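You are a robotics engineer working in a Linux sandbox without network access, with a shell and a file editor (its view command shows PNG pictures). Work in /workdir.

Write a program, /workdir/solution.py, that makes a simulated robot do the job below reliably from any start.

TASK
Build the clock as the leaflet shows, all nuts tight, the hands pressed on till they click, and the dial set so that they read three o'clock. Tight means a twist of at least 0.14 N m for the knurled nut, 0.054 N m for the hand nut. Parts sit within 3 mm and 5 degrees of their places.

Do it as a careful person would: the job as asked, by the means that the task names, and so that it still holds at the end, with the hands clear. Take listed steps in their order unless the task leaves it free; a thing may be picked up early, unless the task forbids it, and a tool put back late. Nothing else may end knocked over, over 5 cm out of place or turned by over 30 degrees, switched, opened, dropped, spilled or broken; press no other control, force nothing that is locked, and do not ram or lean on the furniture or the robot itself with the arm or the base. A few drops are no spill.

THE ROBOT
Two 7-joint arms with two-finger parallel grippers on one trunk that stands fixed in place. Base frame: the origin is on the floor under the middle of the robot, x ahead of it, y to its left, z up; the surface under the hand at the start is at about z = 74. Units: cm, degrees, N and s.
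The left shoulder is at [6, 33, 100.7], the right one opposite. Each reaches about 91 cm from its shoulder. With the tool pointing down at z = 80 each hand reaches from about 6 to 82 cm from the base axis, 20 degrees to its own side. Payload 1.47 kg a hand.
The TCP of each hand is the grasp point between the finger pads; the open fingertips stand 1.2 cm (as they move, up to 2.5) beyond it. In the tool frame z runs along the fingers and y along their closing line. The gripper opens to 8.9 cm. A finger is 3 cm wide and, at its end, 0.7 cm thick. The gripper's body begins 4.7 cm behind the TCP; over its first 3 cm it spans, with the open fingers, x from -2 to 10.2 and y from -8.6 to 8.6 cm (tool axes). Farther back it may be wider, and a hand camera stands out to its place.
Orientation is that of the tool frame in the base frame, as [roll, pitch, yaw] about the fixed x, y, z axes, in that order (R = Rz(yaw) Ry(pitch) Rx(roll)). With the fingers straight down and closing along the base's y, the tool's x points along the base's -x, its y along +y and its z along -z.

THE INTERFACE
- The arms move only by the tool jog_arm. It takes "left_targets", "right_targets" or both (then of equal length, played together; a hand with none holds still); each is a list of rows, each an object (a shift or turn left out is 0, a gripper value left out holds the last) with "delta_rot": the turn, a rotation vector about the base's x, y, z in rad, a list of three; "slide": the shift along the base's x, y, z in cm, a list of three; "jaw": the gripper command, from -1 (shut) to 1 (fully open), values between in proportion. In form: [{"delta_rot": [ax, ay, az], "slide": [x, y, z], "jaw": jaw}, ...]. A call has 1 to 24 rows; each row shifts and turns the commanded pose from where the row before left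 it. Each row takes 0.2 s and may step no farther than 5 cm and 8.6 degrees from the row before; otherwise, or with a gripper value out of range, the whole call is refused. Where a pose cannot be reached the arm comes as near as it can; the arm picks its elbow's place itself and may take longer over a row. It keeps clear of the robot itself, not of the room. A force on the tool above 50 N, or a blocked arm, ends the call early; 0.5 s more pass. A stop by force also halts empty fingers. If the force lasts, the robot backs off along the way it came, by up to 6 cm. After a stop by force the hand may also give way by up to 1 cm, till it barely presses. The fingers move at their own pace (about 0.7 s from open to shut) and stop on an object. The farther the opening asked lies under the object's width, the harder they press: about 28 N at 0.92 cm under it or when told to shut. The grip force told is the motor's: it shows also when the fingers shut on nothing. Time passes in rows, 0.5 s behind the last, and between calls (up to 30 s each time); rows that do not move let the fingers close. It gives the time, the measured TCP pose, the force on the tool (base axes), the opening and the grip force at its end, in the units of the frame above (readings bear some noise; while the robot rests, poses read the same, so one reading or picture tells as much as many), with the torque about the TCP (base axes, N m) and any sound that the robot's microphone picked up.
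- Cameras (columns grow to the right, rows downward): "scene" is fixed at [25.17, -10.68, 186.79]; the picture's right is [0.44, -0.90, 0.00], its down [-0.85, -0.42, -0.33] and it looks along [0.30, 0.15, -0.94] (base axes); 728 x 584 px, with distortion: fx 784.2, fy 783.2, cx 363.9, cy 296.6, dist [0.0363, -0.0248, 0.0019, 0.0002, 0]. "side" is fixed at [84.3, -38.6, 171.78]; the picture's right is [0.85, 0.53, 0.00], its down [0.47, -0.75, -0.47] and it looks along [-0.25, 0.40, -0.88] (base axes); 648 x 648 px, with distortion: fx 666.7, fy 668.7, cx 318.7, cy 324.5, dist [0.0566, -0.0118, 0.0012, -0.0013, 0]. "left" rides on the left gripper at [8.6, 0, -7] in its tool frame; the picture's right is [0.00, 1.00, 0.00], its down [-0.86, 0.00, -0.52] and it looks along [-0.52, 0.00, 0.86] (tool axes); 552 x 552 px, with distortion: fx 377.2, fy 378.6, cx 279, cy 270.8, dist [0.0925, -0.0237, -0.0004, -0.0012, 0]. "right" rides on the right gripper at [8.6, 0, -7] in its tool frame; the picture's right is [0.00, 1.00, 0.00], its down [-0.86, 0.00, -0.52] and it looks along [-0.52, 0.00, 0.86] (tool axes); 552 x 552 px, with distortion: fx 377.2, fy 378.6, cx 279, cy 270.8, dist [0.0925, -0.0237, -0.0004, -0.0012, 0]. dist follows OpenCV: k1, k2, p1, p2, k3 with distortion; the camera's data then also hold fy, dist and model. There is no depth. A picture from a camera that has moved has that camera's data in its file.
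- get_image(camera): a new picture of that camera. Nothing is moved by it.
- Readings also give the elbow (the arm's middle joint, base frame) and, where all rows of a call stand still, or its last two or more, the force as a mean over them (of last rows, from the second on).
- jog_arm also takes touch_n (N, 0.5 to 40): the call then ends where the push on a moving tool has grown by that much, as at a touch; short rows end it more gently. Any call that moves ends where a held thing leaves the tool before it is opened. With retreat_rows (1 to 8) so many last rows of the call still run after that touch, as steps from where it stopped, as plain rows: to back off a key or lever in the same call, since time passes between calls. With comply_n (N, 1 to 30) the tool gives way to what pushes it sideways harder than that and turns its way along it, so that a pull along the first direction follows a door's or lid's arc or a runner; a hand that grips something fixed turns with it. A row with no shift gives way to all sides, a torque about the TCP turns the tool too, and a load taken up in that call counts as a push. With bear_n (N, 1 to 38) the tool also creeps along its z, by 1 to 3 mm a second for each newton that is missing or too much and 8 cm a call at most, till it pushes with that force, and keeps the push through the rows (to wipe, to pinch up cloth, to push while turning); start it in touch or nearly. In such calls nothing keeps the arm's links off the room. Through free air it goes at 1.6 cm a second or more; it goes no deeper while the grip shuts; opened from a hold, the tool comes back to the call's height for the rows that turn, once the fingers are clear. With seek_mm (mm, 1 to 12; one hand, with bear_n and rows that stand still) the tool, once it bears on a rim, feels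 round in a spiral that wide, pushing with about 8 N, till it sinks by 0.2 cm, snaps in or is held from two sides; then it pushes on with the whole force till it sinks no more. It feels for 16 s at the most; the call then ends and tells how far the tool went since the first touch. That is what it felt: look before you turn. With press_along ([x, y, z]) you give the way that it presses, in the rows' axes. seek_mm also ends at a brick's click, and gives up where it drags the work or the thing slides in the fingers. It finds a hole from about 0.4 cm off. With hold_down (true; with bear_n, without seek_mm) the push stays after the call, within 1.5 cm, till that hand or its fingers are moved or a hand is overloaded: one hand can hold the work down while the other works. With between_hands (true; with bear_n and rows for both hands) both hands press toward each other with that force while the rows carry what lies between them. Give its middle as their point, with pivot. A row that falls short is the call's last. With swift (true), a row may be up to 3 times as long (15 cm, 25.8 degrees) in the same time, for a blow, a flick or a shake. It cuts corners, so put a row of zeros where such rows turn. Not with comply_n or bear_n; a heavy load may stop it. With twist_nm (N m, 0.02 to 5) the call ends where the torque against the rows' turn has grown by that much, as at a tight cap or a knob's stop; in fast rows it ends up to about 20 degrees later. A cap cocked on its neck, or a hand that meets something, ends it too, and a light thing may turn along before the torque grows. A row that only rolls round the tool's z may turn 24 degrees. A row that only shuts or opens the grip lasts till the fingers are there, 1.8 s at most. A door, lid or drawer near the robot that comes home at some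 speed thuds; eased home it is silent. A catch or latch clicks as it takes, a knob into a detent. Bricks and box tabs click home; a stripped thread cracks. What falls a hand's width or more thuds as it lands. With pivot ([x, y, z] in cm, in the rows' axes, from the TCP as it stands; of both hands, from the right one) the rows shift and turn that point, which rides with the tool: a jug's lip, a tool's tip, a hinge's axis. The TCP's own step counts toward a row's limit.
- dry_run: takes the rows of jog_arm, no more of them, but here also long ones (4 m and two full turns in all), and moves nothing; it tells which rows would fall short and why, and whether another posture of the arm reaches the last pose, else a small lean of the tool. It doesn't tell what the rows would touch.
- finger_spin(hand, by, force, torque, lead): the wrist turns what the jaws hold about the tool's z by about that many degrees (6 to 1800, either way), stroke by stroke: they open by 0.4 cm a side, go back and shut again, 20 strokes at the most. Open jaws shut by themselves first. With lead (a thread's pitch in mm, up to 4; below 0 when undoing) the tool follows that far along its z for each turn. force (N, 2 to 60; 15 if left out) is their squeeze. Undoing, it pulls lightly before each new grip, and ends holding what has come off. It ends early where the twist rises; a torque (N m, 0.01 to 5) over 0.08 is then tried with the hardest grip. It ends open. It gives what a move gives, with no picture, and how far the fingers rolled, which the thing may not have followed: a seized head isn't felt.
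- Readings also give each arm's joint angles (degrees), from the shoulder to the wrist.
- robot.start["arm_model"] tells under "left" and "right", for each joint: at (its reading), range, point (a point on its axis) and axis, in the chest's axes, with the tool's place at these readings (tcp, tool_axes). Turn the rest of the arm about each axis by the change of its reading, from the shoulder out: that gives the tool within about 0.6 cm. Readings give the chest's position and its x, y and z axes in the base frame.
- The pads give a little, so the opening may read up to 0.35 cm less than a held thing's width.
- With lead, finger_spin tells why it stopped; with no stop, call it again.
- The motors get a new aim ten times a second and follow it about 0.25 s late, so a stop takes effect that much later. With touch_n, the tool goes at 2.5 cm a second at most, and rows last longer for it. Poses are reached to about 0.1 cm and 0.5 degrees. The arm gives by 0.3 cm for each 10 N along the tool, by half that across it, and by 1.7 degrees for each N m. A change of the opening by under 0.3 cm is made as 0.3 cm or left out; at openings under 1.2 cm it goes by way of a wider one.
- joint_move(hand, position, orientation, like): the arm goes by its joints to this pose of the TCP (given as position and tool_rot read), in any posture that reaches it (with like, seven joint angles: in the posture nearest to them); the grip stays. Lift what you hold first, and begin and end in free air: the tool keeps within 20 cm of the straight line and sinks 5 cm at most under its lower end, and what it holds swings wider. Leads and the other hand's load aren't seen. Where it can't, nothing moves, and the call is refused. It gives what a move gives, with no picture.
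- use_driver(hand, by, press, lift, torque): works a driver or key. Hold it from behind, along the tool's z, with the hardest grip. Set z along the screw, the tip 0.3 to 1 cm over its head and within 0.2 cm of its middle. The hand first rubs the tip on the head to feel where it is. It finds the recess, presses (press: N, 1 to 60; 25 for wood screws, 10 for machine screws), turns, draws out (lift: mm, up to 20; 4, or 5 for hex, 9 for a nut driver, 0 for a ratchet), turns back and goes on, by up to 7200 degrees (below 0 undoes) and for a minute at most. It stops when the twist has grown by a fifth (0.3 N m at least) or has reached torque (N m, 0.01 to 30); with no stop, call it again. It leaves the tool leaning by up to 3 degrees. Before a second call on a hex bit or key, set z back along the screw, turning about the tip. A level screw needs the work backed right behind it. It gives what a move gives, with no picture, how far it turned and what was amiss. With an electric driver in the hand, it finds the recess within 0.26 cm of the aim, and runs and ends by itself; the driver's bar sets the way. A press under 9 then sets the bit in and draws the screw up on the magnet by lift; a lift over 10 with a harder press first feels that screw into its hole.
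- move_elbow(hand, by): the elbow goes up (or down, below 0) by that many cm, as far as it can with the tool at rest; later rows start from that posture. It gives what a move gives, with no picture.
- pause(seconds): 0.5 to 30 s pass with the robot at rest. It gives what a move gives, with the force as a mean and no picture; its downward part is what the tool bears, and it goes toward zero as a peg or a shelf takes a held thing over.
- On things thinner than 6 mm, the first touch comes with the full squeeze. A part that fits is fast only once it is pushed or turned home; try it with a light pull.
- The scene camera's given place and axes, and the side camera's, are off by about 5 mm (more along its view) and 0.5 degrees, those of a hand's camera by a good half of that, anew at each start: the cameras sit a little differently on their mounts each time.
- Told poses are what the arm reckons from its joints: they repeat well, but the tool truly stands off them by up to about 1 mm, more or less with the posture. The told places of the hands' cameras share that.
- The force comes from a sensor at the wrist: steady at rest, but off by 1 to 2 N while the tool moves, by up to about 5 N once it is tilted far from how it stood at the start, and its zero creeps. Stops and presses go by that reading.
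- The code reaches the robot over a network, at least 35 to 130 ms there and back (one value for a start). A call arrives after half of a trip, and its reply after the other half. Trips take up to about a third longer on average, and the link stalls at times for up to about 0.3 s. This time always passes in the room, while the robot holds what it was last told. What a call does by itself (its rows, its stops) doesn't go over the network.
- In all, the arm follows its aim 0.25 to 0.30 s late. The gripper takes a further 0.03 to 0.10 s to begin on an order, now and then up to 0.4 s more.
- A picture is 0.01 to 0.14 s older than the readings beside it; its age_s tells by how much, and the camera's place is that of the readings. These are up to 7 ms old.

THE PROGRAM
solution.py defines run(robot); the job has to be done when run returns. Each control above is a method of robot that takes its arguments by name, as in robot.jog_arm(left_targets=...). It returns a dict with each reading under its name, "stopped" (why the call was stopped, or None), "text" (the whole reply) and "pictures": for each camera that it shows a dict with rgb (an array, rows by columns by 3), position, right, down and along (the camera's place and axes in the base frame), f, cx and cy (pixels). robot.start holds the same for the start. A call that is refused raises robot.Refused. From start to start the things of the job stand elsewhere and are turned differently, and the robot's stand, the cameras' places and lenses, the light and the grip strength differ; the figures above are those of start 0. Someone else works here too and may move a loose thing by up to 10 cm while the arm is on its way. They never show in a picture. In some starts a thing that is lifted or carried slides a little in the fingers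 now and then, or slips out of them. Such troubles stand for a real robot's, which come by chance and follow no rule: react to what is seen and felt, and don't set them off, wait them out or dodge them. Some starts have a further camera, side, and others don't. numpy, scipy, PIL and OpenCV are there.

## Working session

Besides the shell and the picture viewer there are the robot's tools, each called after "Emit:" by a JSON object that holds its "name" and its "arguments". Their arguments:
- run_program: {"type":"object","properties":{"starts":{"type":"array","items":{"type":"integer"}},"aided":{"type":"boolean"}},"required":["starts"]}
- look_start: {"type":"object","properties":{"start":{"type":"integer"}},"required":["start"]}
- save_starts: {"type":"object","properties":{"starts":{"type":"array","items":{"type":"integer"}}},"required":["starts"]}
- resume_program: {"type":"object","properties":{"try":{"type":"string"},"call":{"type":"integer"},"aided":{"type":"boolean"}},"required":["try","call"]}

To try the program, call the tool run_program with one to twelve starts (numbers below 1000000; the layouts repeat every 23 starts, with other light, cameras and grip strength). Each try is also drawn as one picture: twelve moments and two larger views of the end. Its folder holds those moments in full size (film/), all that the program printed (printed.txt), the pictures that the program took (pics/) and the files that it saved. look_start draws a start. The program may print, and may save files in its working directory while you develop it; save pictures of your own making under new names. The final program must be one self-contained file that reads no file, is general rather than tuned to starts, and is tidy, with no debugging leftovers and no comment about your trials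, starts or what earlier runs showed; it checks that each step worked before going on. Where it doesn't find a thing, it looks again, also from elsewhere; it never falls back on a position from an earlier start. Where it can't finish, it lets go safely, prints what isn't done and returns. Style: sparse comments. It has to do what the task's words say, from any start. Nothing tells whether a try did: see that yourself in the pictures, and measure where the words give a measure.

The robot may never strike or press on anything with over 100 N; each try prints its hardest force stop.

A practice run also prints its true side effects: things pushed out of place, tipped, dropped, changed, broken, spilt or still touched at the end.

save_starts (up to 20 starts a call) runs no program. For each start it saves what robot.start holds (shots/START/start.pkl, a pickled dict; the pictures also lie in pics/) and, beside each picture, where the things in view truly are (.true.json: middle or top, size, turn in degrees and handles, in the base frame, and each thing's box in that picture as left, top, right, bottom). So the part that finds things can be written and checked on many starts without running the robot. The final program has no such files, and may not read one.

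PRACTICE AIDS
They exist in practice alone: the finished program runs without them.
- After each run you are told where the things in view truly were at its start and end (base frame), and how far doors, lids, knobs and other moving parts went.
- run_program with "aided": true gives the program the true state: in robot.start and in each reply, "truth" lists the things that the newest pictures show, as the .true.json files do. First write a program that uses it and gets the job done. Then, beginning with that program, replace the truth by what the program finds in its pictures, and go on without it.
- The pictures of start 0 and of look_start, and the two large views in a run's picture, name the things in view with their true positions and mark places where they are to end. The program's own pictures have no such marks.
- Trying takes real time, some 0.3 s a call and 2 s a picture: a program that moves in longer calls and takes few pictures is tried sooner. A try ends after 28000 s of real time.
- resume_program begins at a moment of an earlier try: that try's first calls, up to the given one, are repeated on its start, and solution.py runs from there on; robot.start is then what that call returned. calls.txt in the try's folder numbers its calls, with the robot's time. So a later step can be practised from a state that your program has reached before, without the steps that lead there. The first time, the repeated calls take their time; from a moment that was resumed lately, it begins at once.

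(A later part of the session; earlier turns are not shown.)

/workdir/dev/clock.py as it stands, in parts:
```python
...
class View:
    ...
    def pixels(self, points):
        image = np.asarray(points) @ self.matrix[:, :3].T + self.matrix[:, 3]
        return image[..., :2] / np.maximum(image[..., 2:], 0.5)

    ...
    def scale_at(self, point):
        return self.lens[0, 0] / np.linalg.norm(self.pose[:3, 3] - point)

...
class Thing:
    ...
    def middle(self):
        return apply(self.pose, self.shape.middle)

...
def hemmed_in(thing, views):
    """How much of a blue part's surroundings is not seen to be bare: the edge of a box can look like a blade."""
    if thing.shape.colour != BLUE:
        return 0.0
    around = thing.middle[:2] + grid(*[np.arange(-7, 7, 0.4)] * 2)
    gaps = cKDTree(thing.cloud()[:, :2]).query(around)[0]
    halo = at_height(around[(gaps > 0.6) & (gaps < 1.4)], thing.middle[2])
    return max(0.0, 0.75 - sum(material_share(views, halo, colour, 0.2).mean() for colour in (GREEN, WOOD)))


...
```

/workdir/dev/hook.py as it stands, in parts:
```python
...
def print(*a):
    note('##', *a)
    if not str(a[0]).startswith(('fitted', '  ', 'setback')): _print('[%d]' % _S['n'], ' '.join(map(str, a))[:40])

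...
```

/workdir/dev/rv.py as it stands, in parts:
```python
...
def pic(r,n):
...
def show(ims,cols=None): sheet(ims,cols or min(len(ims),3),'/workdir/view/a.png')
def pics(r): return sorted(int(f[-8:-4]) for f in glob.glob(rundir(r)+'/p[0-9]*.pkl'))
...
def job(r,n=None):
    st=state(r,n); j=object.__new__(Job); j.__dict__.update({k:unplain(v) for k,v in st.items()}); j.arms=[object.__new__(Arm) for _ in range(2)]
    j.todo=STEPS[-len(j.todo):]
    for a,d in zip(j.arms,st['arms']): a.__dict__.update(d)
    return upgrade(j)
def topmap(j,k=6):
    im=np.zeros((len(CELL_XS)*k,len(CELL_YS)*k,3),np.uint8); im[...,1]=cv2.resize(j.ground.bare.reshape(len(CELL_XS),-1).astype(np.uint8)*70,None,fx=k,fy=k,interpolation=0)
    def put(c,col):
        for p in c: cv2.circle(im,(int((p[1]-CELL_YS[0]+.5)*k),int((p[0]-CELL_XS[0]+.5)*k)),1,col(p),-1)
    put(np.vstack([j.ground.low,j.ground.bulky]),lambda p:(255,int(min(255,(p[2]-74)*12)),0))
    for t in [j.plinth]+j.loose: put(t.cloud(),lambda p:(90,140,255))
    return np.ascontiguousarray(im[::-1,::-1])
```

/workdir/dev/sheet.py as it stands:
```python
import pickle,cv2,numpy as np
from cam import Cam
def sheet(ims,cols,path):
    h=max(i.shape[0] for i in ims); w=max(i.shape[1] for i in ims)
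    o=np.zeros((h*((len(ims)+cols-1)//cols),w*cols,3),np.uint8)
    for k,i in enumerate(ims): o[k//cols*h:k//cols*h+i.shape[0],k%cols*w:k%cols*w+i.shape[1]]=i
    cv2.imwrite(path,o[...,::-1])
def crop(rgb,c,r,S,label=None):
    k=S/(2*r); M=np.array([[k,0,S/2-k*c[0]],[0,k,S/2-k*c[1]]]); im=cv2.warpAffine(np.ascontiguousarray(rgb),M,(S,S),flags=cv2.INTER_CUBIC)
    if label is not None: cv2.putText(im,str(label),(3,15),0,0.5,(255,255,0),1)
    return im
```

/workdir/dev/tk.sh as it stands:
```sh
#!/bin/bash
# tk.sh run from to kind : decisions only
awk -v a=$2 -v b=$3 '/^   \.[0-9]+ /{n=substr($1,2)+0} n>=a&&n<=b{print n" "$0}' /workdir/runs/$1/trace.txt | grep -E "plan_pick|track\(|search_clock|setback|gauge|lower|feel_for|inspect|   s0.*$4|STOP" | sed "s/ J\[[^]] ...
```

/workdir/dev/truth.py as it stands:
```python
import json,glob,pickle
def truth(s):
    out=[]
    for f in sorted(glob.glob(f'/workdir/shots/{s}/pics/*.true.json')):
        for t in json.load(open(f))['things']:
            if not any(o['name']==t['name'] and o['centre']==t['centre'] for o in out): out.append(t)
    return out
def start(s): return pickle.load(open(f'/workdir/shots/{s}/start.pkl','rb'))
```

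Emit:
{"name": "run_program", "arguments": {"starts": [122,124,136,118,115,119,128,132], "aided": true}}

```text
start 122: the program ran to its end; ended at 2415 s after 1461 calls; force stops 0; side effects: none; picture: runs/026_start122/film.png
truly, at the start (base frame, cm): clock plinth middle [65.1, -11.1, 79.7], turned -63.0 degrees; spring barrel middle [61.5, 15.2, 77.1], turned 0.0 degrees; centre wheel middle [78.0, 19.0, 76.1], turned 174.0 degrees; copper wheel middle [56.0, 33.4, 76.1], turned 136.0 degrees; escape wheel middle [65.1, 29.3, 76.1], turned 123.0 degrees; clock anchor middle [75.6, 28.7, 76.1], turned 176.0 degrees; front plate middle [45.7, -35.2, 75.6], turned -15.0 degrees; chapter ring middle [68.6, -40.0, 75.5], turned -104.0 degrees; clock bell middle [47.6, 1.9, 74.9], turned 0.0 degrees; knurled nut middle [90.3, 18.1, 74.6], turned -101.0 degrees; knurled nut middle [50.0, -22.4, 74.6], turned -30.0 degrees; hour hand middle [77.2, 34.4, 74.5], turned 137.0 degrees; minute hand middle [37.1, 14.2, 74.5], turned 3.0 degrees; hand nut middle [76.9, -28.5, 74.5], turned -116.0 degrees; knurled nut middle [84.5, -40.4, 74.6], turned 2.0 degrees; wheel board middle [61.1, 16.0, 75.2], turned -90.0 degrees
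truly, at the end (base frame, cm): 
truly, parts that move: casket lid turns from 0 (shut) to 100 (open) degrees: -0 at the start, -0 to -0 on the way, -0 at the end
[1135] not done: knurled nut, chapter ring, hou
[1135] SKIP knurled nut
[1461] the clock is built
calls 1461 pics 475 sim 2415s cpu 393s mem 323MB

start 124: the program ran to its end; ended at 1681 s after 1024 calls; force stops 0; side effects: none; picture: runs/026_start124/film.png
truly, at the start (base frame, cm): clock plinth middle [57.6, -11.5, 79.7], turned -90.0 degrees; spring barrel middle [60.9, 22.9, 77.1], turned 139.0 degrees; centre wheel middle [62.3, 35.2, 76.1], turned -23.0 degrees; copper wheel middle [38.1, 6.5, 76.1], turned -169.0 degrees; escape wheel middle [44.9, -14.4, 76.1], turned 93.0 degrees; clock anchor middle [71.1, -3.2, 76.1], turned 6.0 degrees; front plate middle [36.6, -25.9, 74.8], turned -90.0 degrees; chapter ring middle [61.7, -39.2, 75.5], turned -96.0 degrees; clock bell middle [38.3, 0.4, 74.9], turned 2.0 degrees; knurled nut middle [72.6, -15.6, 74.6], turned 143.0 degrees; knurled nut middle [78.1, -34.8, 74.6], turned 112.0 degrees; hour hand middle [45.0, 33.8, 74.5], turned -57.0 degrees; minute hand middle [29.9, 1.4, 74.5], turned -174.0 degrees; hand nut middle [68.3, -14.4, 74.5], turned 36.0 degrees; knurled nut middle [50.0, -53.3, 74.6], turned -125.0 degrees; wheel board middle [56.1, 16.0, 75.2], turned -90.0 degrees
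truly, at the end (base frame, cm): clock plinth middle [57.6, -11.5, 79.7], turned -90.0 degrees; spring barrel middle [56.0, -7.9, 78.6], turned 64.0 degrees; centre wheel middle [56.0, -11.5, 78.6], turned -108.0 degrees; copper wheel middle [54.1, -13.7, 78.6], turned 126.0 degrees; escape wheel middle [55.1, -16.1, 78.6], turned -98.0 degrees; clock anchor middle [57.6, -16.2, 78.6], turned -91.0 degrees; front plate middle [56.0, -11.5, 81.6], turned -90.0 degrees; chapter ring middle [56.0, -11.5, 82.1], turned -90.0 degrees; clock bell middle [62.0, -2.7, 79.5], turned 162.0 degrees; knurled nut middle [56.1, -3.7, 82.4], turned -45.0 degrees; knurled nut middle [62.0, -2.6, 81.6], turned -20.0 degrees; hour hand middle [56.1, -13.0, 83.0], turned -89.0 degrees; minute hand middle [58.5, -11.5, 84.0], turned -91.0 degrees; hand nut middle [56.0, -11.5, 85.6], turned 33.0 degrees; knurled nut middle [56.1, -19.3, 82.4], turned 40.0 degrees; plate rest middle [48.2, -38.8, 74.7], turned -74.0 degrees
truly, parts that move: casket lid turns from 0 (shut) to 100 (open) degrees: -0 at the start, -0 to -0 on the way, -0 at the end
[1023] the clock is built
calls 1023 pics 314 sim 1681s cpu 226s mem 341MB

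start 136: the program ran to its end; ended at 2157 s after 1290 calls; force stops 0; side effects: none; picture: runs/026_start136/film.png
truly, at the start (base frame, cm): clock plinth middle [54.1, -8.9, 79.7], turned 13.0 degrees; spring barrel middle [84.7, 9.5, 76.1], turned -88.0 degrees; centre wheel middle [80.4, 2.4, 76.1], turned -178.0 degrees; copper wheel middle [72.9, -15.7, 76.1], turned -44.0 degrees; escape wheel middle [69.5, 24.5, 77.1], turned -15.0 degrees; clock anchor middle [51.1, 8.3, 76.1], turned -65.0 degrees; front plate middle [47.3, -52.1, 75.8], turned -94.0 degrees; chapter ring middle [63.8, -35.3, 75.5], turned -102.0 degrees; clock bell middle [60.5, 26.7, 75.6], turned 97.0 degrees; knurled nut middle [34.1, -4.5, 74.6], turned 144.0 degrees; knurled nut middle [73.8, -53.6, 74.6], turned -64.0 degrees; hour hand middle [42.5, 13.3, 74.5], turned -22.0 degrees; minute hand middle [80.8, 32.6, 74.5], turned -68.0 degrees; hand nut middle [50.9, -21.6, 74.5], turned -25.0 degrees; plate rest middle [50.5, -38.4, 74.7], turned -97.0 degrees; ring rest middle [63.8, -35.3, 74.7], turned -88.0 degrees
truly, at the end (base frame, cm): clock plinth middle [54.1, -8.9, 79.7], turned 13.0 degrees; spring barrel middle [51.0, -11.2, 78.6], turned -107.0 degrees; centre wheel middle [54.4, -10.4, 78.6], turned -95.0 degrees; copper wheel middle [57.0, -11.8, 78.6], turned -56.0 degrees; escape wheel middle [59.2, -10.2, 78.6], turned 89.0 degrees; clock anchor middle [58.6, -7.8, 78.6], turned 13.0 degrees; front plate middle [54.3, -10.4, 81.6], turned 13.0 degrees; chapter ring middle [54.3, -10.2, 82.4], turned 11.0 degrees; clock bell middle [44.4, -6.6, 79.5], turned 30.0 degrees; knurled nut middle [46.8, -12.1, 82.4], turned -108.0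 degrees; knurled nut middle [44.5, -6.5, 81.6], turned -108.0 degrees; hour hand middle [55.9, -10.1, 83.0], turned 12.0 degrees; minute hand middle [53.9, -8.0, 84.0], turned 13.0 degrees; hand nut middle [52.1, -59.1, 74.9], turned -100.0 degrees; knurled nut middle [62.0, -8.6, 82.4], turned 6.0 degrees; plate rest middle [50.4, -38.4, 74.7], turned -96.0 degrees
truly, parts that move: casket lid turns from 0 (shut) to 100 (open) degrees: -0 at the start, -0 to -0 on the way, -0 at the end
[1290] not done: hand nut
[1290] SKIP hand nut
calls 1290 pics 423 sim 2157s cpu 360s mem 395MB

start 118: the program ran to its end; ended at 3333 s after 1942 calls; force stops 0; side effects: none; picture: runs/026_start118/film.png
truly, at the start (base frame, cm): clock plinth middle [62.1, -2.7, 79.7], turned -90.0 degrees; spring barrel middle [72.7, 42.7, 76.1], turned -170.0 degrees; centre wheel middle [73.7, 2.8, 76.1], turned 92.0 degrees; copper wheel middle [64.9, 45.7, 76.1], turned -84.0 degrees; escape wheel middle [80.1, 36.7, 76.1], turned -137.0 degrees; clock anchor middle [63.8, 32.7, 77.1], turned 100.0 degrees; front plate middle [70.1, -38.3, 75.7], turned -8.0 degrees; chapter ring middle [69.1, -27.1, 75.5], turned -84.0 degrees; clock bell middle [45.6, 19.8, 74.9], turned -69.0 degrees; knurled nut middle [74.7, 17.9, 74.6], turned 81.0 degrees; hour hand middle [73.8, 28.4, 74.5], turned -17.0 degrees; minute hand middle [78.4, 23.9, 74.5], turned 88.0 degrees; hand nut middle [45.4, 1.4, 74.5], turned 169.0 degrees; knurled nut middle [45.7, -33.3, 74.6], turned 83.0 degrees; plate rest middle [55.9, -30.3, 74.7], turned -70.0 degrees; ring rest middle [69.1, -27.1, 74.7], turned -70.0 degrees
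truly, at the end (base frame, cm): clock plinth middle [61.7, -2.7, 79.7], turned -91.0 degrees; spring barrel middle [60.3, 0.8, 78.6], turned 93.0 degrees; centre wheel middle [62.5, -4.2, 78.4], turned 75.0 degrees; copper wheel middle [58.2, -4.8, 78.6], turned -39.0 degrees; escape wheel middle [59.2, -7.4, 78.6], turned 150.0 degrees; clock anchor middle [61.7, -7.4, 78.6], turned -92.0 degrees; front plate middle [60.3, -2.8, 81.6], turned 89.0 degrees; chapter ring middle [60.3, -2.7, 82.1], turned -91.0 degrees; clock bell middle [35.3, -14.4, 76.3], turned -30.0 degrees; knurled nut middle [59.5, -9.6, 82.3], turned -158.0 degrees; knurled nut middle [42.0, -6.2, 74.6], turned 22.0 degrees; hour hand middle [60.2, -4.2, 83.0], turned -91.0 degrees; minute hand middle [62.6, -2.8, 84.0], turned -92.0 degrees; hand nut middle [60.2, -2.7, 85.1], turned 99.0 degrees; knurled nut middle [60.3, 5.1, 82.4], turned 38.0 degrees; plate rest middle [55.9, -30.6, 74.7], turned -71.0 degrees
truly, parts that move: casket lid turns from 0 (shut) to 100 (open) degrees: -0 at the start, -0 to -0 on the way, -0 at the end
[434] not done: centre wheel, copper wheel, es
[434] SKIP centre wheel
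[1303] not done: bell, knurled nut, chapter rin
[1303] SKIP bell
[1599] not done: knurled nut, chapter ring, hou
[1599] SKIP knurled nut
[1942] the clock is built
calls 1942 pics 654 sim 3333s cpu 615s mem 394MB

start 115: the program ran to its end; ended at 1157 s after 728 calls; force stops 0; side effects: none; picture: runs/026_start115/film.png
truly, at the start (base frame, cm): clock plinth middle [57.6, 6.3, 79.7], turned -91.0 degrees; spring barrel middle [64.1, 54.3, 76.1], turned -141.0 degrees; centre wheel middle [41.7, 37.5, 77.1], turned -121.0 degrees; copper wheel middle [44.0, 13.1, 76.1], turned -89.0 degrees; escape wheel middle [64.1, 29.0, 76.1], turned -151.0 degrees; clock anchor middle [72.6, 54.0, 76.1], turned -81.0 degrees; front plate middle [71.4, -2.4, 74.8], turned -100.0 degrees; chapter ring middle [67.5, -21.4, 75.5], turned -131.0 degrees; clock bell middle [71.9, 12.7, 74.9], turned -38.0 degrees; knurled nut middle [74.2, 22.5, 74.6], turned 59.0 degrees; knurled nut middle [50.5, -39.2, 74.6], turned 80.0 degrees; hour hand middle [72.0, 31.4, 74.5], turned 134.0 degrees; minute hand middle [59.0, 24.7, 74.5], turned -8.0 degrees; hand nut middle [54.5, -31.0, 74.5], turned 37.0 degrees; knurled nut middle [59.6, -35.6, 74.6], turned -17.0 degrees; wheel board middle [47.1, 37.8, 75.2], turned -87.0 degrees
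truly, at the end (base frame, cm): clock plinth middle [57.6, 6.3, 79.7], turned -91.0 degrees; spring barrel middle [56.2, 9.8, 78.6], turned 159.0 degrees; centre wheel middle [56.1, 6.3, 78.6], turned -107.0 degrees; copper wheel middle [54.1, 4.1, 78.6], turned 137.0 degrees; escape wheel middle [55.1, 1.6, 78.6], turned 165.0 degrees; clock anchor middle [57.6, 1.6, 78.6], turned -91.0 degrees; front plate middle [62.8, 2.5, 77.3], turned -95.0 degrees; chapter ring middle [67.5, -21.4, 75.5], turned -131.0 degrees; clock bell middle [71.9, 12.7, 74.9], turned -38.0 degrees; knurled nut middle [74.2, 22.5, 74.6], turned 59.0 degrees; knurled nut middle [50.5, -39.2, 74.6], turned 80.0 degrees; hour hand middle [72.0, 31.4, 74.5], turned 134.0 degrees; minute hand middle [59.0, 24.7, 74.5], turned -8.0 degrees; hand nut middle [54.5, -31.0, 74.5], turned 37.0 degrees; knurled nut middle [59.6, -35.6, 74.6], turned -17.0 degrees; wheel board middle [47.1, 37.8, 75.2], turned -87.0 degrees
truly, parts that move: casket lid turns from 0 (shut) to 100 (open) degrees: -0 at the start, -0 to -0 on the way, -0 at the end
[728] not done: front plate, knurled nut, knur
calls 728 pics 246 sim 1157s cpu 203s mem 335MB

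start 119: the program ran to its end; ended at 3933 s after 2278 calls; force stops 0; side effects: none; picture: runs/026_start119/film.png
truly, at the start (base frame, cm): clock plinth middle [63.7, -2.5, 79.7], turned -95.0 degrees; spring barrel middle [54.0, 39.4, 76.6], turned 108.0 degrees; centre wheel middle [74.7, 18.3, 76.1], turned -175.0 degrees; copper wheel middle [47.6, 0.4, 76.1], turned -84.0 degrees; escape wheel middle [74.9, 32.4, 76.1], turned -9.0 degrees; clock anchor middle [62.0, 16.2, 77.1], turned -121.0 degrees; front plate middle [67.2, -50.9, 74.8], turned 73.0 degrees; chapter ring middle [68.3, -26.5, 75.5], turned -113.0 degrees; clock bell middle [50.3, 9.5, 74.9], turned 22.0 degrees; knurled nut middle [65.3, 48.0, 74.6], turned 176.0 degrees; knurled nut middle [52.1, -15.2, 74.6], turned -124.0 degrees; hour hand middle [80.5, 28.2, 74.5], turned -121.0 degrees; minute hand middle [36.3, 10.9, 74.5], turned 154.0 degrees; hand nut middle [77.2, -15.6, 74.5], turned -103.0 degrees; knurled nut middle [63.7, -43.7, 74.6], turned -143.0 degrees; plate rest middle [55.1, -28.5, 74.7], turned -90.0 degrees
truly, at the end (base frame, cm): clock plinth middle [63.8, -2.1, 79.7], turned -96.0 degrees; spring barrel middle [62.6, 1.5, 78.6], turned -72.0 degrees; centre wheel middle [62.3, -1.9, 78.6], turned 21.0 degrees; copper wheel middle [60.0, -3.9, 78.6], turned -129.0 degrees; escape wheel middle [45.0, -4.4, 75.4], turned 8.0 degrees; clock anchor middle [63.4, -6.8, 78.6], turned -94.0 degrees; front plate middle [62.3, -1.9, 81.6], turned 84.0 degrees; chapter ring middle [64.3, -9.7, 81.8], turned -104.0 degrees; clock bell middle [64.4, 12.8, 74.9], turned 5.0 degrees; knurled nut middle [61.5, -9.7, 82.4], turned -129.0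 degrees; knurled nut middle [38.9, 0.1, 74.6], turned 98.0 degrees; hour hand middle [62.1, -3.5, 83.0], turned -98.0 degrees; minute hand middle [64.7, -2.2, 84.0], turned -96.0 degrees; hand nut middle [62.3, -2.0, 85.6], turned -159.0 degrees; knurled nut middle [63.1, 5.8, 82.4], turned 141.0 degrees; plate rest middle [55.1, -28.3, 74.7], turned -90.0 degrees
[751] not done: escape wheel, anchor, front pl
[751] SKIP escape wheel
[1283] not done: bell, knurled nut, chapter rin
[1283] SKIP bell
[1664] not done: knurled nut, chapter ring, hou
[1664] SKIP knurled nut
[1970] not done: chapter ring, hour hand, minut
[1970] SKIP chapter ring
[2278] the clock is built
calls 2278 pics 767 sim 3933s cpu 792s mem 398MB

start 128: the program ran to its end; ended at 3183 s after 1842 calls; force stops 0; side effects: none; picture: runs/026_start128/film.png
truly, at the start (base frame, cm): clock plinth middle [62.2, -9.2, 79.7], turned -14.0 degrees; spring barrel middle [34.8, 27.8, 76.8], turned -91.0 degrees; centre wheel middle [63.1, 46.4, 76.1], turned 170.0 degrees; copper wheel middle [70.9, 10.0, 75.6], turned 139.0 degrees; escape wheel middle [53.1, 6.9, 76.1], turned -154.0 degrees; clock anchor middle [39.4, 9.1, 74.9], turned -18.0 degrees; front plate middle [57.9, -44.9, 75.4], turned -160.0 degrees; chapter ring middle [66.9, -29.3, 75.5], turned -91.0 degrees; clock bell middle [66.4, 21.1, 74.9], turned 93.0 degrees; knurled nut middle [71.6, 6.7, 74.6], turned 53.0 degrees; knurled nut middle [35.3, -24.7, 74.6], turned 23.0 degrees; hour hand middle [55.6, 41.9, 74.5], turned 99.0 degrees; minute hand middle [61.3, 27.0, 74.5], turned 6.0 degrees; hand nut middle [57.1, -32.4, 74.5], turned 163.0 degrees; knurled nut middle [60.8, -47.3, 74.7], turned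 -167.0 degrees; plate rest middle [50.1, -28.5, 74.7], turned -90.0 degrees
truly, at the end (base frame, cm): clock plinth middle [62.1, -9.2, 79.7], turned -13.0 degrees; spring barrel middle [58.4, -9.8, 78.6], turned -83.0 degrees; centre wheel middle [61.8, -10.6, 78.6], turned 150.0 degrees; copper wheel middle [63.4, -13.1, 78.6], turned -64.0 degrees; escape wheel middle [49.1, -20.7, 75.8], turned -164.0 degrees; clock anchor middle [66.6, -10.2, 78.6], turned 154.0 degrees; front plate middle [61.8, -10.6, 81.6], turned -13.0 degrees; chapter ring middle [61.8, -10.6, 82.1], turned -13.0 degrees; clock bell middle [54.6, -2.8, 79.5], turned 13.0 degrees; knurled nut middle [54.1, -8.8, 81.8], turned 73.0 degrees; knurled nut middle [69.3, -12.5, 82.4], turned 137.0 degrees; hour hand middle [63.2, -11.0, 83.0], turned -14.0 degrees; minute hand middle [62.3, -8.3, 84.0], turned -14.0 degrees; hand nut middle [60.0, -24.6, 74.9], turned -178.0 degrees; knurled nut middle [54.6, -2.8, 81.6], turned 131.0 degrees; wheel board middle [45.6, 24.9, 75.2], turned -69.0 degrees
truly, parts that move: casket lid turns from 0 (shut) to 100 (open) degrees: -0 at the start, -0 to -0 on the way, -0 at the end
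[595] not done: escape wheel, anchor, front pl
[595] SKIP escape wheel
[1842] not done: hand nut
[1842] SKIP hand nut
calls 1842 pics 577 sim 3182s cpu 737s mem 347MB

start 132: the program ran to its end; ended at 3325 s after 2024 calls; force stops 0; side effects: none; picture: runs/026_start132/film.png
truly, at the start (base frame, cm): clock plinth middle [61.4, -8.5, 79.7], turned -64.0 degrees; spring barrel middle [81.8, 23.4, 76.1], turned 94.0 degrees; centre wheel middle [34.0, 14.5, 76.1], turned -24.0 degrees; copper wheel middle [69.6, 13.2, 76.1], turned -86.0 degrees; escape wheel middle [41.5, 2.0, 76.1], turned 26.0 degrees; clock anchor middle [79.4, 37.1, 76.1], turned -145.0 degrees; front plate middle [45.7, -36.9, 76.1], turned -98.0 degrees; chapter ring middle [64.8, -30.8, 75.5], turned -95.0 degrees; clock bell middle [60.4, 20.4, 75.9], turned 45.0 degrees; knurled nut middle [72.7, 21.2, 74.6], turned 149.0 degrees; knurled nut middle [56.4, -46.1, 74.6], turned 63.0 degrees; hour hand middle [42.4, 13.2, 74.5], turned 73.0 degrees; minute hand middle [47.0, 40.6, 74.5], turned 36.0 degrees; hand nut middle [42.0, -14.7, 74.5], turned 163.0 degrees; knurled nut middle [72.8, -45.4, 74.6], turned 84.0 degrees; wheel board middle [56.8, 22.8, 75.2], turned -88.0 degrees
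truly, at the end (base frame, cm): clock plinth middle [61.2, -8.6, 79.7], turned -64.0 degrees; spring barrel middle [58.3, -6.1, 78.6], turned 31.0 degrees; centre wheel middle [59.9, -9.2, 78.6], turned -58.0 degrees; copper wheel middle [59.0, -12.1, 78.6], turned 168.0 degrees; escape wheel middle [61.1, -13.8, 78.6], turned 16.0 degrees; clock anchor middle [63.3, -12.8, 78.6], turned -64.0 degrees; front plate middle [59.8, -9.2, 81.6], turned -64.0 degrees; chapter ring middle [61.6, -17.3, 80.6], turned -57.0 degrees; clock bell middle [61.4, 1.3, 79.5], turned -10.0 degrees; knurled nut middle [33.0, -14.8, 74.6], turned -179.0 degrees; knurled nut middle [63.3, -16.2, 82.4], turned -178.0 degrees; hour hand middle [60.5, -10.6, 83.0], turned -64.0 degrees; minute hand middle [62.0, -8.2, 84.0], turned -65.0 degrees; hand nut middle [53.6, -10.0, 76.7], turned -67.0 degrees; knurled nut middle [56.4, -2.2, 82.4], turned 32.0 degrees; plate rest middle [45.3, -32.9, 74.7], turned -79.0 degrees
truly, parts that move: casket lid turns from 0 (shut) to 100 (open) degrees: -0 at the start, -0 to -0 on the way, -0 at the end
[1273] not done: knurled nut, chapter ring, hou
[1273] SKIP knurled nut
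[1579] not done: chapter ring, hour hand, minut
[1579] SKIP chapter ring
[2024] not done: hand nut
[2024] SKIP hand nut
calls 2024 pics 660 sim 3325s cpu 579s mem 340MB
```

```bash
cd /workdir/dev; cat > sb.py <<'E'
# compact list of setbacks per step
import glob,re,sys,os
AB=[('TEST drop','D'),('slipped','SLIP'),('not where it was seen','gone'),('cannot be grasped','nograsp'),('fingers missed','miss'),('does not lie still','still'),('is to be seen','unseen'),('does not go onto','nopin'),('no grasp was found','nofit'),('caught','caught'),('not in its place','notplace'),('point the right','point'),('click','click'),('plinth is not','plinth'),('did not get through','STOP'),('refused','REF'),('cannot reach','REACH'),('beyond the table','WALL'),('tight','tight')]
nd=nf=0
for d in sorted(glob.glob('/workdir/runs/'+sys.argv[1])):
    n=0; cur=[]; out=[]
    for l in open(d+'/trace.txt'):
        if m:=re.match(r'   \.(\d+) ',l): n=int(m[1])
        if l.startswith('## setback'): cur.append('%s@%d'%(next((b for a,b in AB if a in l),l[12:40]),n))
        if l.startswith('## fitted') or l.startswith('## not done'):
            ok='fitted' in l; k=(l[14:] if ok else l[13:]).strip()[:6]
            if cur: nd+=1; nf+=not ok
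            if len(cur)>int(sys.argv[2]) or not ok: out.append('%s%s: %s'%('' if ok else '!!',k,' '.join(cur)))
            cur=[]
        if 'Traceback' in l: out.append('CRASH')
    print(os.path.basename(d),*out,sep='\n   ')
print(nd,nf)
E
python3 sb.py '026*' 1
```

```text
026_start115
   !!front : D@461 nograsp@497 gone@545 gone@597 unseen@644 nograsp@680 nograsp@724
026_start118
   barrel: gone@33 D@74
   !!centre: D@140 nograsp@188 gone@232 unseen@279 gone@334 unseen@382 nograsp@430
   copper: D@445 gone@491
   !!bell, : D@939 gone@983 gone@1024 gone@1068 miss@1122 gone@1211 gone@1299
   !!knurle: D@1314 gone@1360 SLIP@1412 SLIP@1452 nopin@1521 nopin@1594 SLIP@1595
   chapte: D@1610 SLIP@1651
026_start119
   barrel: SLIP@38 D@79 SLIP@120
   copper: miss@306 D@350
   !!escape: D@442 unseen@489 nograsp@525 nograsp@558 miss@604 unseen@687 miss@747
   front : SLIP@786 D@827
   !!bell, : SLIP@1038 D@1079 gone@1120 gone@1165 gone@1205 nograsp@1241 gone@1279
   !!knurle: gone@1286 gone@1328 nograsp@1364 D@1417 nopin@1512 nopin@1583 gone@1660
   !!chapte: D@1675 unseen@1724 unseen@1773 unseen@1821 unseen@1869 unseen@1917 unseen@1966
   hour h: D@1984 unseen@2032
026_start122
   anchor: D@385 SLIP@428
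   knurle: D@664 SLIP@729
   !!knurle: nograsp@861 gone@910 gone@969 gone@1012 gone@1055 nograsp@1091 gone@1131
026_start124
026_start128
   !!escape: D@267 SLIP@335 miss@395 gone@435 gone@478 miss@527 miss@591
   anchor: D@609 point@740 caught@793 point@913
   chapte: D@1266 miss@1303 miss@1340
   !!hand n: D@1595 gone@1638 nograsp@1681 gone@1725 gone@1770 nograsp@1806 nograsp@1840
026_start132
   centre: D@108 gone@143
   escape: D@389 gone@431 miss@479
   !!knurle: D@846 nopin@914 nopin@992 nopin@1069 nopin@1145 SLIP@1197 nopin@1265
   !!chapte: D@1284 unseen@1332 unseen@1381 unseen@1430 unseen@1478 unseen@1526 unseen@1575
   !!hand n: D@1781 nograsp@1817 nograsp@1844 gone@1878 gone@1920 gone@1979 gone@2020
026_start136
   barrel: D@39 gone@72 gone@113
   bell: gone@602 D@643
   !!hand n: D@1047 gone@1090 gone@1132 nograsp@1168 nograsp@1201 gone@1242 gone@1286
93 15
```

```bash
cd /workdir/dev; export OMP_NUM_THREADS=1; cat > t22.py <<'E'
from rv import *
def closest(r,kind,lo,hi,at=None,rad=7):
    best=None
    for n in pics(r):
        if lo<=n<=hi:
            v=pic(r,n); C=[t for t in v.T if t['kind']==kind and (at is None or np.linalg.norm(np.subtract(t['centre'][:2],at))<4)]
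            if not C: continue
            t=C[0]; u=v.pixels(np.array(t['centre']))
            if (u>30).all() and u[0]<522 and u[1]<500 and v.clear[int(u[1]),int(u[0])]:
                s=v.scale_at(t['centre'])
                if best is None or s>best[0]: best=(s,v,t,n)
    if best is None: print(r,kind,'not seen'); return np.zeros((330,330,3),np.uint8)
    s,v,t,n=best; print(r,kind,n,t['centre'],'tilt',t['tilt'])
    return crop(v.rgb,v.pixels(np.array(t['centre'])),rad*s,330,'%s %d'%(r[9:],n))
E
cat > u9.py <<'E'
from t22 import *
R='026_start%d'
show([closest(R%115,'front plate',462,545,None,13),closest(R%118,'centre wheel',141,232),closest(R%118,'bell',940,1024),closest(R%119,'escape wheel',443,604),
closest(R%119,'bell',1080,1165),closest(R%119,'chapter ring',1676,1724,None,11),closest(R%122,'knurled nut',830,910,(90,18)),closest(R%128,'escape wheel',336,435),closest(R%128,'hand nut',1596,1681),
closest(R%132,'chapter ring',1285,1332,None,11),closest(R%132,'hand nut',1782,1878),closest(R%136,'hand nut',1048,1132)],4)
E
python3 u9.py
```

```text
026_start115 front plate 533 [62.8, 2.5, 77.3] tilt 0
026_start118 centre wheel 188 [62.1, -5.2, 78.4] tilt 46
026_start118 bell 983 [56.4, 13.8, 75.1] tilt 165
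026_start119 escape wheel 558 [81.6, -12.1, 75.4] tilt 67
026_start119 bell 1165 [64.4, 12.8, 74.9] tilt 180
026_start119 chapter ring not seen
026_start122 knurled nut not seen
026_start128 escape wheel 435 [48.1, -20.9, 75.8] tilt 97
026_start128 hand nut 1638 [60.0, -24.6, 74.9] tilt 90
026_start132 chapter ring 1320 [61.5, -16.9, 80.7] tilt 48
026_start132 hand nut 1815 [53.6, -10.0, 76.7] tilt 180
026_start136 hand nut 1066 [52.1, -59.1, 74.9] tilt 90
```

View /workdir/view/a.png

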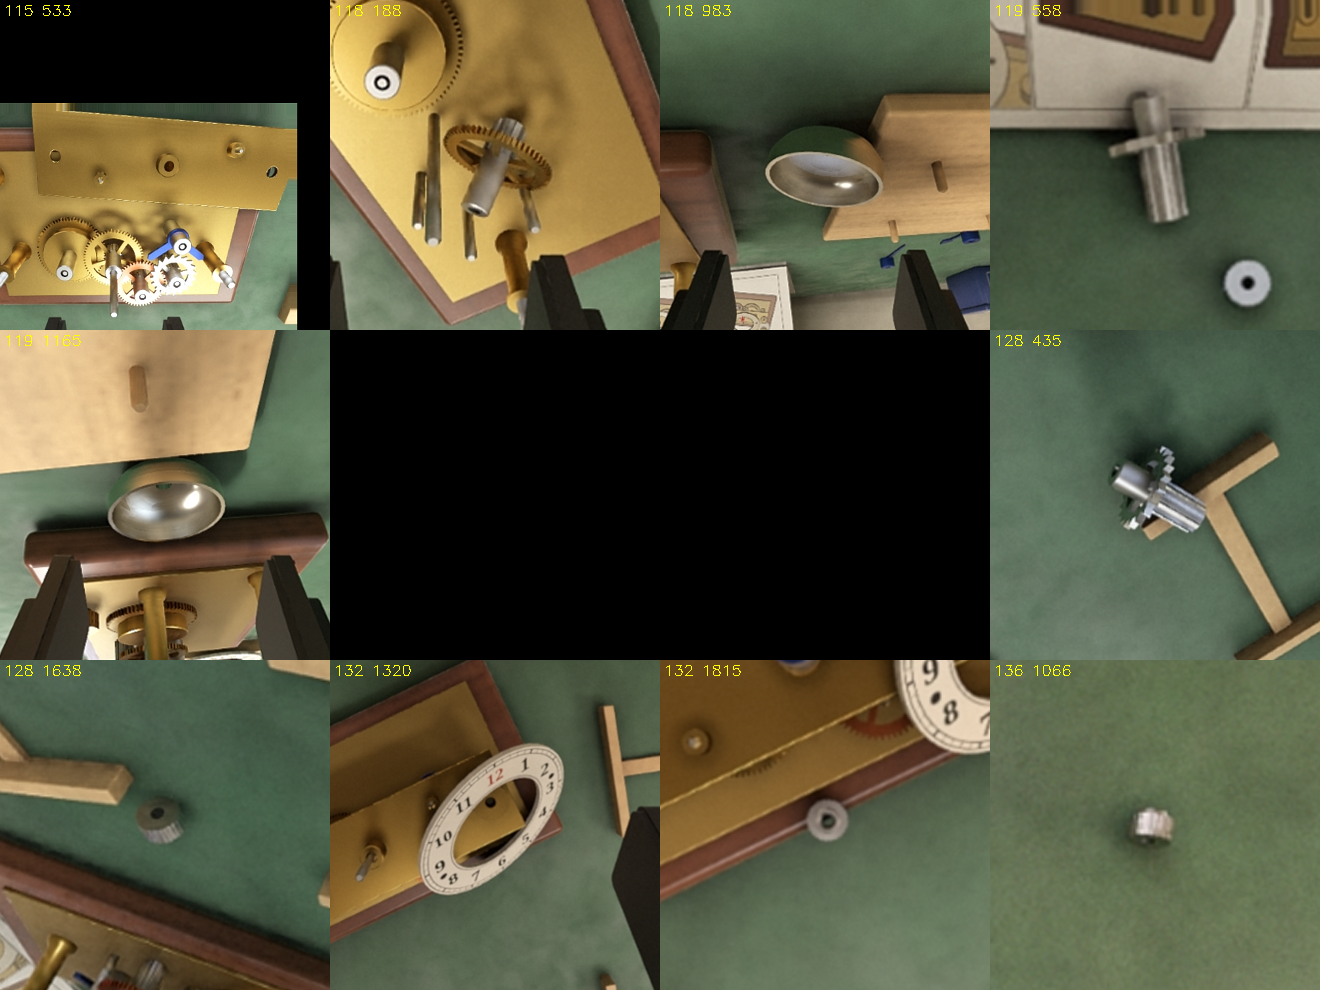

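```bash
cd /workdir/dev; ./tk.sh 026_start122 858 975 "knurled nut" | cut -c1-130; echo; ./tk.sh 026_start128 640 1010 anchor | grep -v "s0.*|.*s0" | cut -c1-120
```

```text
861 inspect: s0.26 dz 0.18 yaw -90.0 bell at [65.07 -1.29 78.77] y-153 t0 | err [-0.04 -0.09 0.17] y0.0 T 0
861 plan_pick: None
861 plan_pick: None
861 ## setback: the knurled nut cannot be grasped where it lies
891 s0.34 [67.43 -44.5 75.09] y77 t90 | err [0.49 -9.38 -1.21] y0.0 T 0
897 search_clock: s0.34 [64.74 -20.59 76.95] y25 t73 | err [-2.98 -2.15 -5.28] y0.0 T 0
897 plan_pick: None
897 plan_pick: None
897 plan_pick: cost 12.7 right direct False w2.2+1.5 pitch 70 lean 3
903 track: False s0.28 [64.77 -21.33 77.15] y26 t94 | err [-2.96 -2.91 -5.29] y0.0 T 0
903 plan_pick: cost 16.3 right direct False w2.2+1.5 pitch -40 lean 54
910 ## setback: the knurled nut is not where it was seen
940 s0.32 [70.18 -35.23 74.29] y0 t16 | err [3.36 0.31 -1.43] y0.0 T 0
946 search_clock: s0.38 [57.34 -5.91 77.] y29 t73 | err [-3.27 -1.38 -5.23] y0.0 T 0
946 plan_pick: None
946 plan_pick: None
946 plan_pick: cost 12.1 left direct False w2.2+1.5 pitch 70 lean 3
953 track: False s0.27 [56.84 -5.87 77.23] y28 t90 | err [-3.8 -1.34 -5.17] y0.0 T 0
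953 plan_pick: cost 13.6 left direct False w2.2+1.5 pitch -30 lean 60
960 track: False s0.29 [56.6 -6.35 77.6] y28 t120 | err [-3.97 -1.79 -5.1] y0.0 T 0
960 plan_pick: cost 15.0 left direct False w2.2+1.5 pitch 90 lean 30
967 track: True s0.30 [56.81 -6.32 77.31] y29 t113 | err [-3.77 -1.78 -5.33] y0.0 T 0
969 ## setback: the knurled nut is not where it was seen

642 track: False s0.42 [43.16 -3.98 74.] y177 t0 | err [-0.02 -0.03 0.] y-168.1 T 180
642 plan_pick: cost 2.7 right direct True w1.2+1.5 pitch 0 lean 0
646 track: True s0.43 [43.14 -3.98 74.] y177 t0 | err [-0.04 -0.03 0.] y-168.0 T 180
648 track: True s0.39 [43.15 -3.95 74.] y179 t0 | err [-0.04 0. 0.] y-166.3 T 180
652 gauge: s0.30 inhand [0.05 0.01 5.61] lean 0.0 [43.2 -3.94 74.02] y177 t0 | err [0.01 0.01 0.02] y-166.6 T 180
664 lower: True dz -0.05 off [0. -0.02]
668 inspect: s0.42 dz 0.02 yaw 80.3 [66.95 -9.99 76.53] y67 t0 | err [0.67 0.03 0.03] y-86.2 T 180
677 inspect: s0.45 dz 0.00 yaw -59.4 [66.98 -9.99 76.51] y-73 t0 | err [0.05 -0.12 0.01] y177.1 T 180
686 inspect: s0.37 dz -0.02 yaw -29.7 [66.98 -10.03 76.49] y-43 t0 | err [-0.02 -0.06 -0.01] y166.8 T 180
695 inspect: s0.42 dz 0.00 yaw 20.9 [67. -9.98 76.51] y7 t0 | err [0.16 -0.12 0.01] y-171.7 T 180
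704 inspect: s0.39 dz 0.03 yaw 84.3 [66.96 -10.05 76.53] y71 t0 | err [0.69 0.1 0.03] y-87.3 T 180
713 inspect: s0.44 dz -0.01 yaw -58.0 [66.92 -10. 76.5] y-72 t0 | err [-0. -0.04 -0.] y173.4 T 180
722 inspect: s0.41 dz 0.01 yaw 79.9 [66.96 -10.04 76.52] y66 t0 | err [0.67 0.08 0.02] y-86.6 T 180
731 inspect: s0.44 dz 0.01 yaw -60.2 [66.91 -9.99 76.52] y-74 t0 | err [0.08 -0.11 0.02] y176.3 T 180
740 ## setback: the anchor does not point the right way
776 search_clock: s0.68 [66.94 -9.95 80.62] y-27 t180 | err [0.03 -0.05 -0.08] y-177.6 T 180
776 plan_pick: cost 31.5 left direct False w1.2+1.5 pitch 130 lean 50
784 track: True s0.39 [66.83 -10.06 80.54] y-56 t180 | err [-0.09 -0.15 -0.16] y152.7 T 180
786 track: True s0.33 [66.83 -10. 80.58] y-55 t180 | err [-0.08 -0.1 -0.12] y154.2 T 180
791 .791 1494s jog_a l10 {touch_n: 8} p[66.85 -8.25 80.97] F[0.3 2.3 -0.9] w1.25 STOP : the force on the tool chang
793 ## setback: the anchor is caught on something
829 search_clock: s0.47 [67.16 -9.5 75.24] y-28 t8 | err [0.14 0.01 -1.34] y-179.4 T 180
837 feel_for: True
841 inspect: s0.40 dz -0.01 yaw -28.7 [66.98 -9.8 76.46] y-42 t0 | err [-0.02 -0.03 -0.04] y166.2 T 180
850 inspect: s0.38 dz 0.04 yaw 20.8 [66.98 -9.8 76.5] y8 t0 | err [0.14 -0.15 0.] y-172.3 T 180
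859 inspect: s0.41 dz -0.02 yaw 5.2 [66.97 -9.79 76.44] y-8 t0 | err [0.21 -0.14 -0.06] y-166.9 T 180
868 inspect: s0.41 dz -0.01 yaw 80.3 [66.95 -9.82 76.46] y67 t0 | err [0.67 0.1 -0.04] y-86.8 T 180
877 inspect: s0.42 dz 0.01 yaw -58.8 [66.96 -9.79 76.47] y-72 t0 | err [0.03 -0.13 -0.03] y175.1 T 180
886 inspect: s0.41 dz 0.00 yaw 79.3 [66.95 -9.83 76.47] y66 t0 | err [0.66 0.09 -0.03] y-86.8 T 180
895 inspect: s0.43 dz -0.00 yaw -60.7 [66.98 -9.8 76.46] y-74 t0 | err [0.05 -0.03 -0.04] y176.2 T 180
904 inspect: s0.37 dz 0.02 yaw -31.4 [66.97 -9.82 76.49] y-44 t0 | err [-0.05 -0.04 -0.01] y165.5 T 180
913 ## setback: the anchor does not point the right way
949 search_clock: s0.46 [67.19 -9.43 76.36] y3 t5 | err [0.23 0.07 -0.17] y-178.7 T 180
957 feel_for: True
961 inspect: s0.40 dz 0.01 yaw 21.9 [67.02 -9.81 76.48] y9 t0 | err [0.19 -0.15 -0.02] y-173.2 T 180
970 inspect: s0.38 dz 0.01 yaw -29.7 [67. -9.81 76.48] y-43 t0 | err [-0.01 -0.04 -0.02] y166.2 T 180
979 inspect: s0.39 dz 0.02 yaw 21.0 [66.97 -9.86 76.48] y8 t0 | err [0.13 -0.11 -0.02] y-172.1 T 180
988 inspect: s0.42 dz -0.03 yaw 7.4 [67.01 -9.77 76.44] y-6 t0 | err [0.16 -0.12 -0.06] y-167.8 T 180
997 inspect: s0.38 dz -0.01 yaw 1.4 [66.99 -9.78 76.46] y-12 t0 | err [0.2 -0.12 -0.04] y-166.7 T 180
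997 plan_pick: cost 1.4 right direct True w1.4+1.5 pitch 0 lean 12
1001 track: True s0.67 front plate at [58.12 -45.11 74.59] y20 t13 | err [0.15 -0.04 0.02] y-0.3 T 13
1003 track: True s0.64 front plate at [58.12 -45.1 74.59] y20 t13 | err [0.15 -0.02 0.02] y-0.3 T 13
1007 gauge: s0.54 inhand [0.03 0.03 3.09] lean 0.4 front plate at [58.08 -45.15 74.63] y19 t13 | err [0.11 -0.07 0.
```

```bash
cd /workdir/runs; for d in 02[0-6]_*; do grep -B1 "slipped out" $d/trace.txt 2>/dev/null | grep -v "^--" | paste - - | sed -E "s/.*\.([0-9]+) [0-9]+s (\S+ \S+).*p\[(.*)\] F.*setback: the (.*) slipped.*/${d:9} \1 \2 \4/" ; done | awk '{printf "%s%s",$0,(NR%4?" | ":"\n")}'
```

```text
77 238 jog_a l16 knurled nut | 77 279 jog_a l15 knurled nut | 79 38 jog_a l6 barrel | 79 335 jog_a r6 knurled nut
86 63 jog_a r6 centre wheel | 86 470 jog_a l2 hand nut | 90 242 jog_a r16 knurled nut | 91 257 joint l0 knurled nut
100 226 jog_a l22 anchor | 100 812 jog_a l19 minute hand | 115 105 jog_a l14 centre wheel | 118 801 jog_a r12 knurled nut
118 1412 jog_a l6 knurled nut | 118 1452 jog_a l6 knurled nut | 118 1595 jog_a l19 knurled nut | 118 1651 jog_a r5 chapter ring
119 38 jog_a l6 barrel | 119 120 jog_a l14 barrel | 119 786 jog_a r6 front plate | 119 1038 jog_a l6 bell
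122 428 jog_a l6 anchor | 122 729 jog_a l6 knurled nut | 128 335 jog_a r19 escape wheel | 132 1197 jog_a l6 knurled nut
```

```bash
cd /workdir/dev; export OMP_NUM_THREADS=1; grep -n "90\.[0-9]* *1[78]" /workdir/runs/026_start122/trace.txt | cut -c1-110 | tail -4; cat > u10.py <<'E'
from rv import *
r='026_start122'; J=job(r,861); print([ (t.kind[:5],t.middle.round(1),round(t.score,2)) for t in J.loose],J.arms[0].edges)
J0=job(r,30)
V=[pic(r,n) for n in pics(r) if 862<=n<=892][:12]
show([topmap(J0,4),topmap(J,4),V[4].rgb,V[5].rgb],2)
E
python3 u10.py
```

```text
1045:gauge(0.0s): s0.76 inhand [-1.82 -0.    2.55] lean 60.0 knurled nut at [90.2  18.23 73.99] y-0 t0 | err [
1166:   .790 1342s jog_a r3  p[60.14 -4.81 90.17] F[ 0.8 -0.1 -0.4] w4.48 J[31, 30, -5, 87, 3, 63, 84]  
1276:   .862 1460s jog_a l1  p[65.24 -0.99 90.18] F[ 0.  -0.6 -0.1] w6.65 J[20, 50, 25, 58, -30, 77, -79]  
1331:   .900 1521s jog_a r17  p[ 62.38 -21.73  90.18] F[ 1.  -0.4 -0.1] w8.89 J[2, 21, 10, 101, -3, 55, 77]  
[('board', array([61.3, 16.1, 75. ]), 0.53), ('chapt', array([ 68.8, -39.9,  75.7]), 0.7), ('hour ', array([78.4, 33.4, 74.5]), np.float64(0.69)), ('minut', array([37.3, 11.9, 74.5]), np.float64(0.73)), ('hand ', array([ 77.1, -28.5,  74.5]), np.float64(0.87)), ('knurl', array([ 66.7, -35.1,  74.6]), np.float64(0.38))] [[ 26. -72.]
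 [ 97.  57.]]
```

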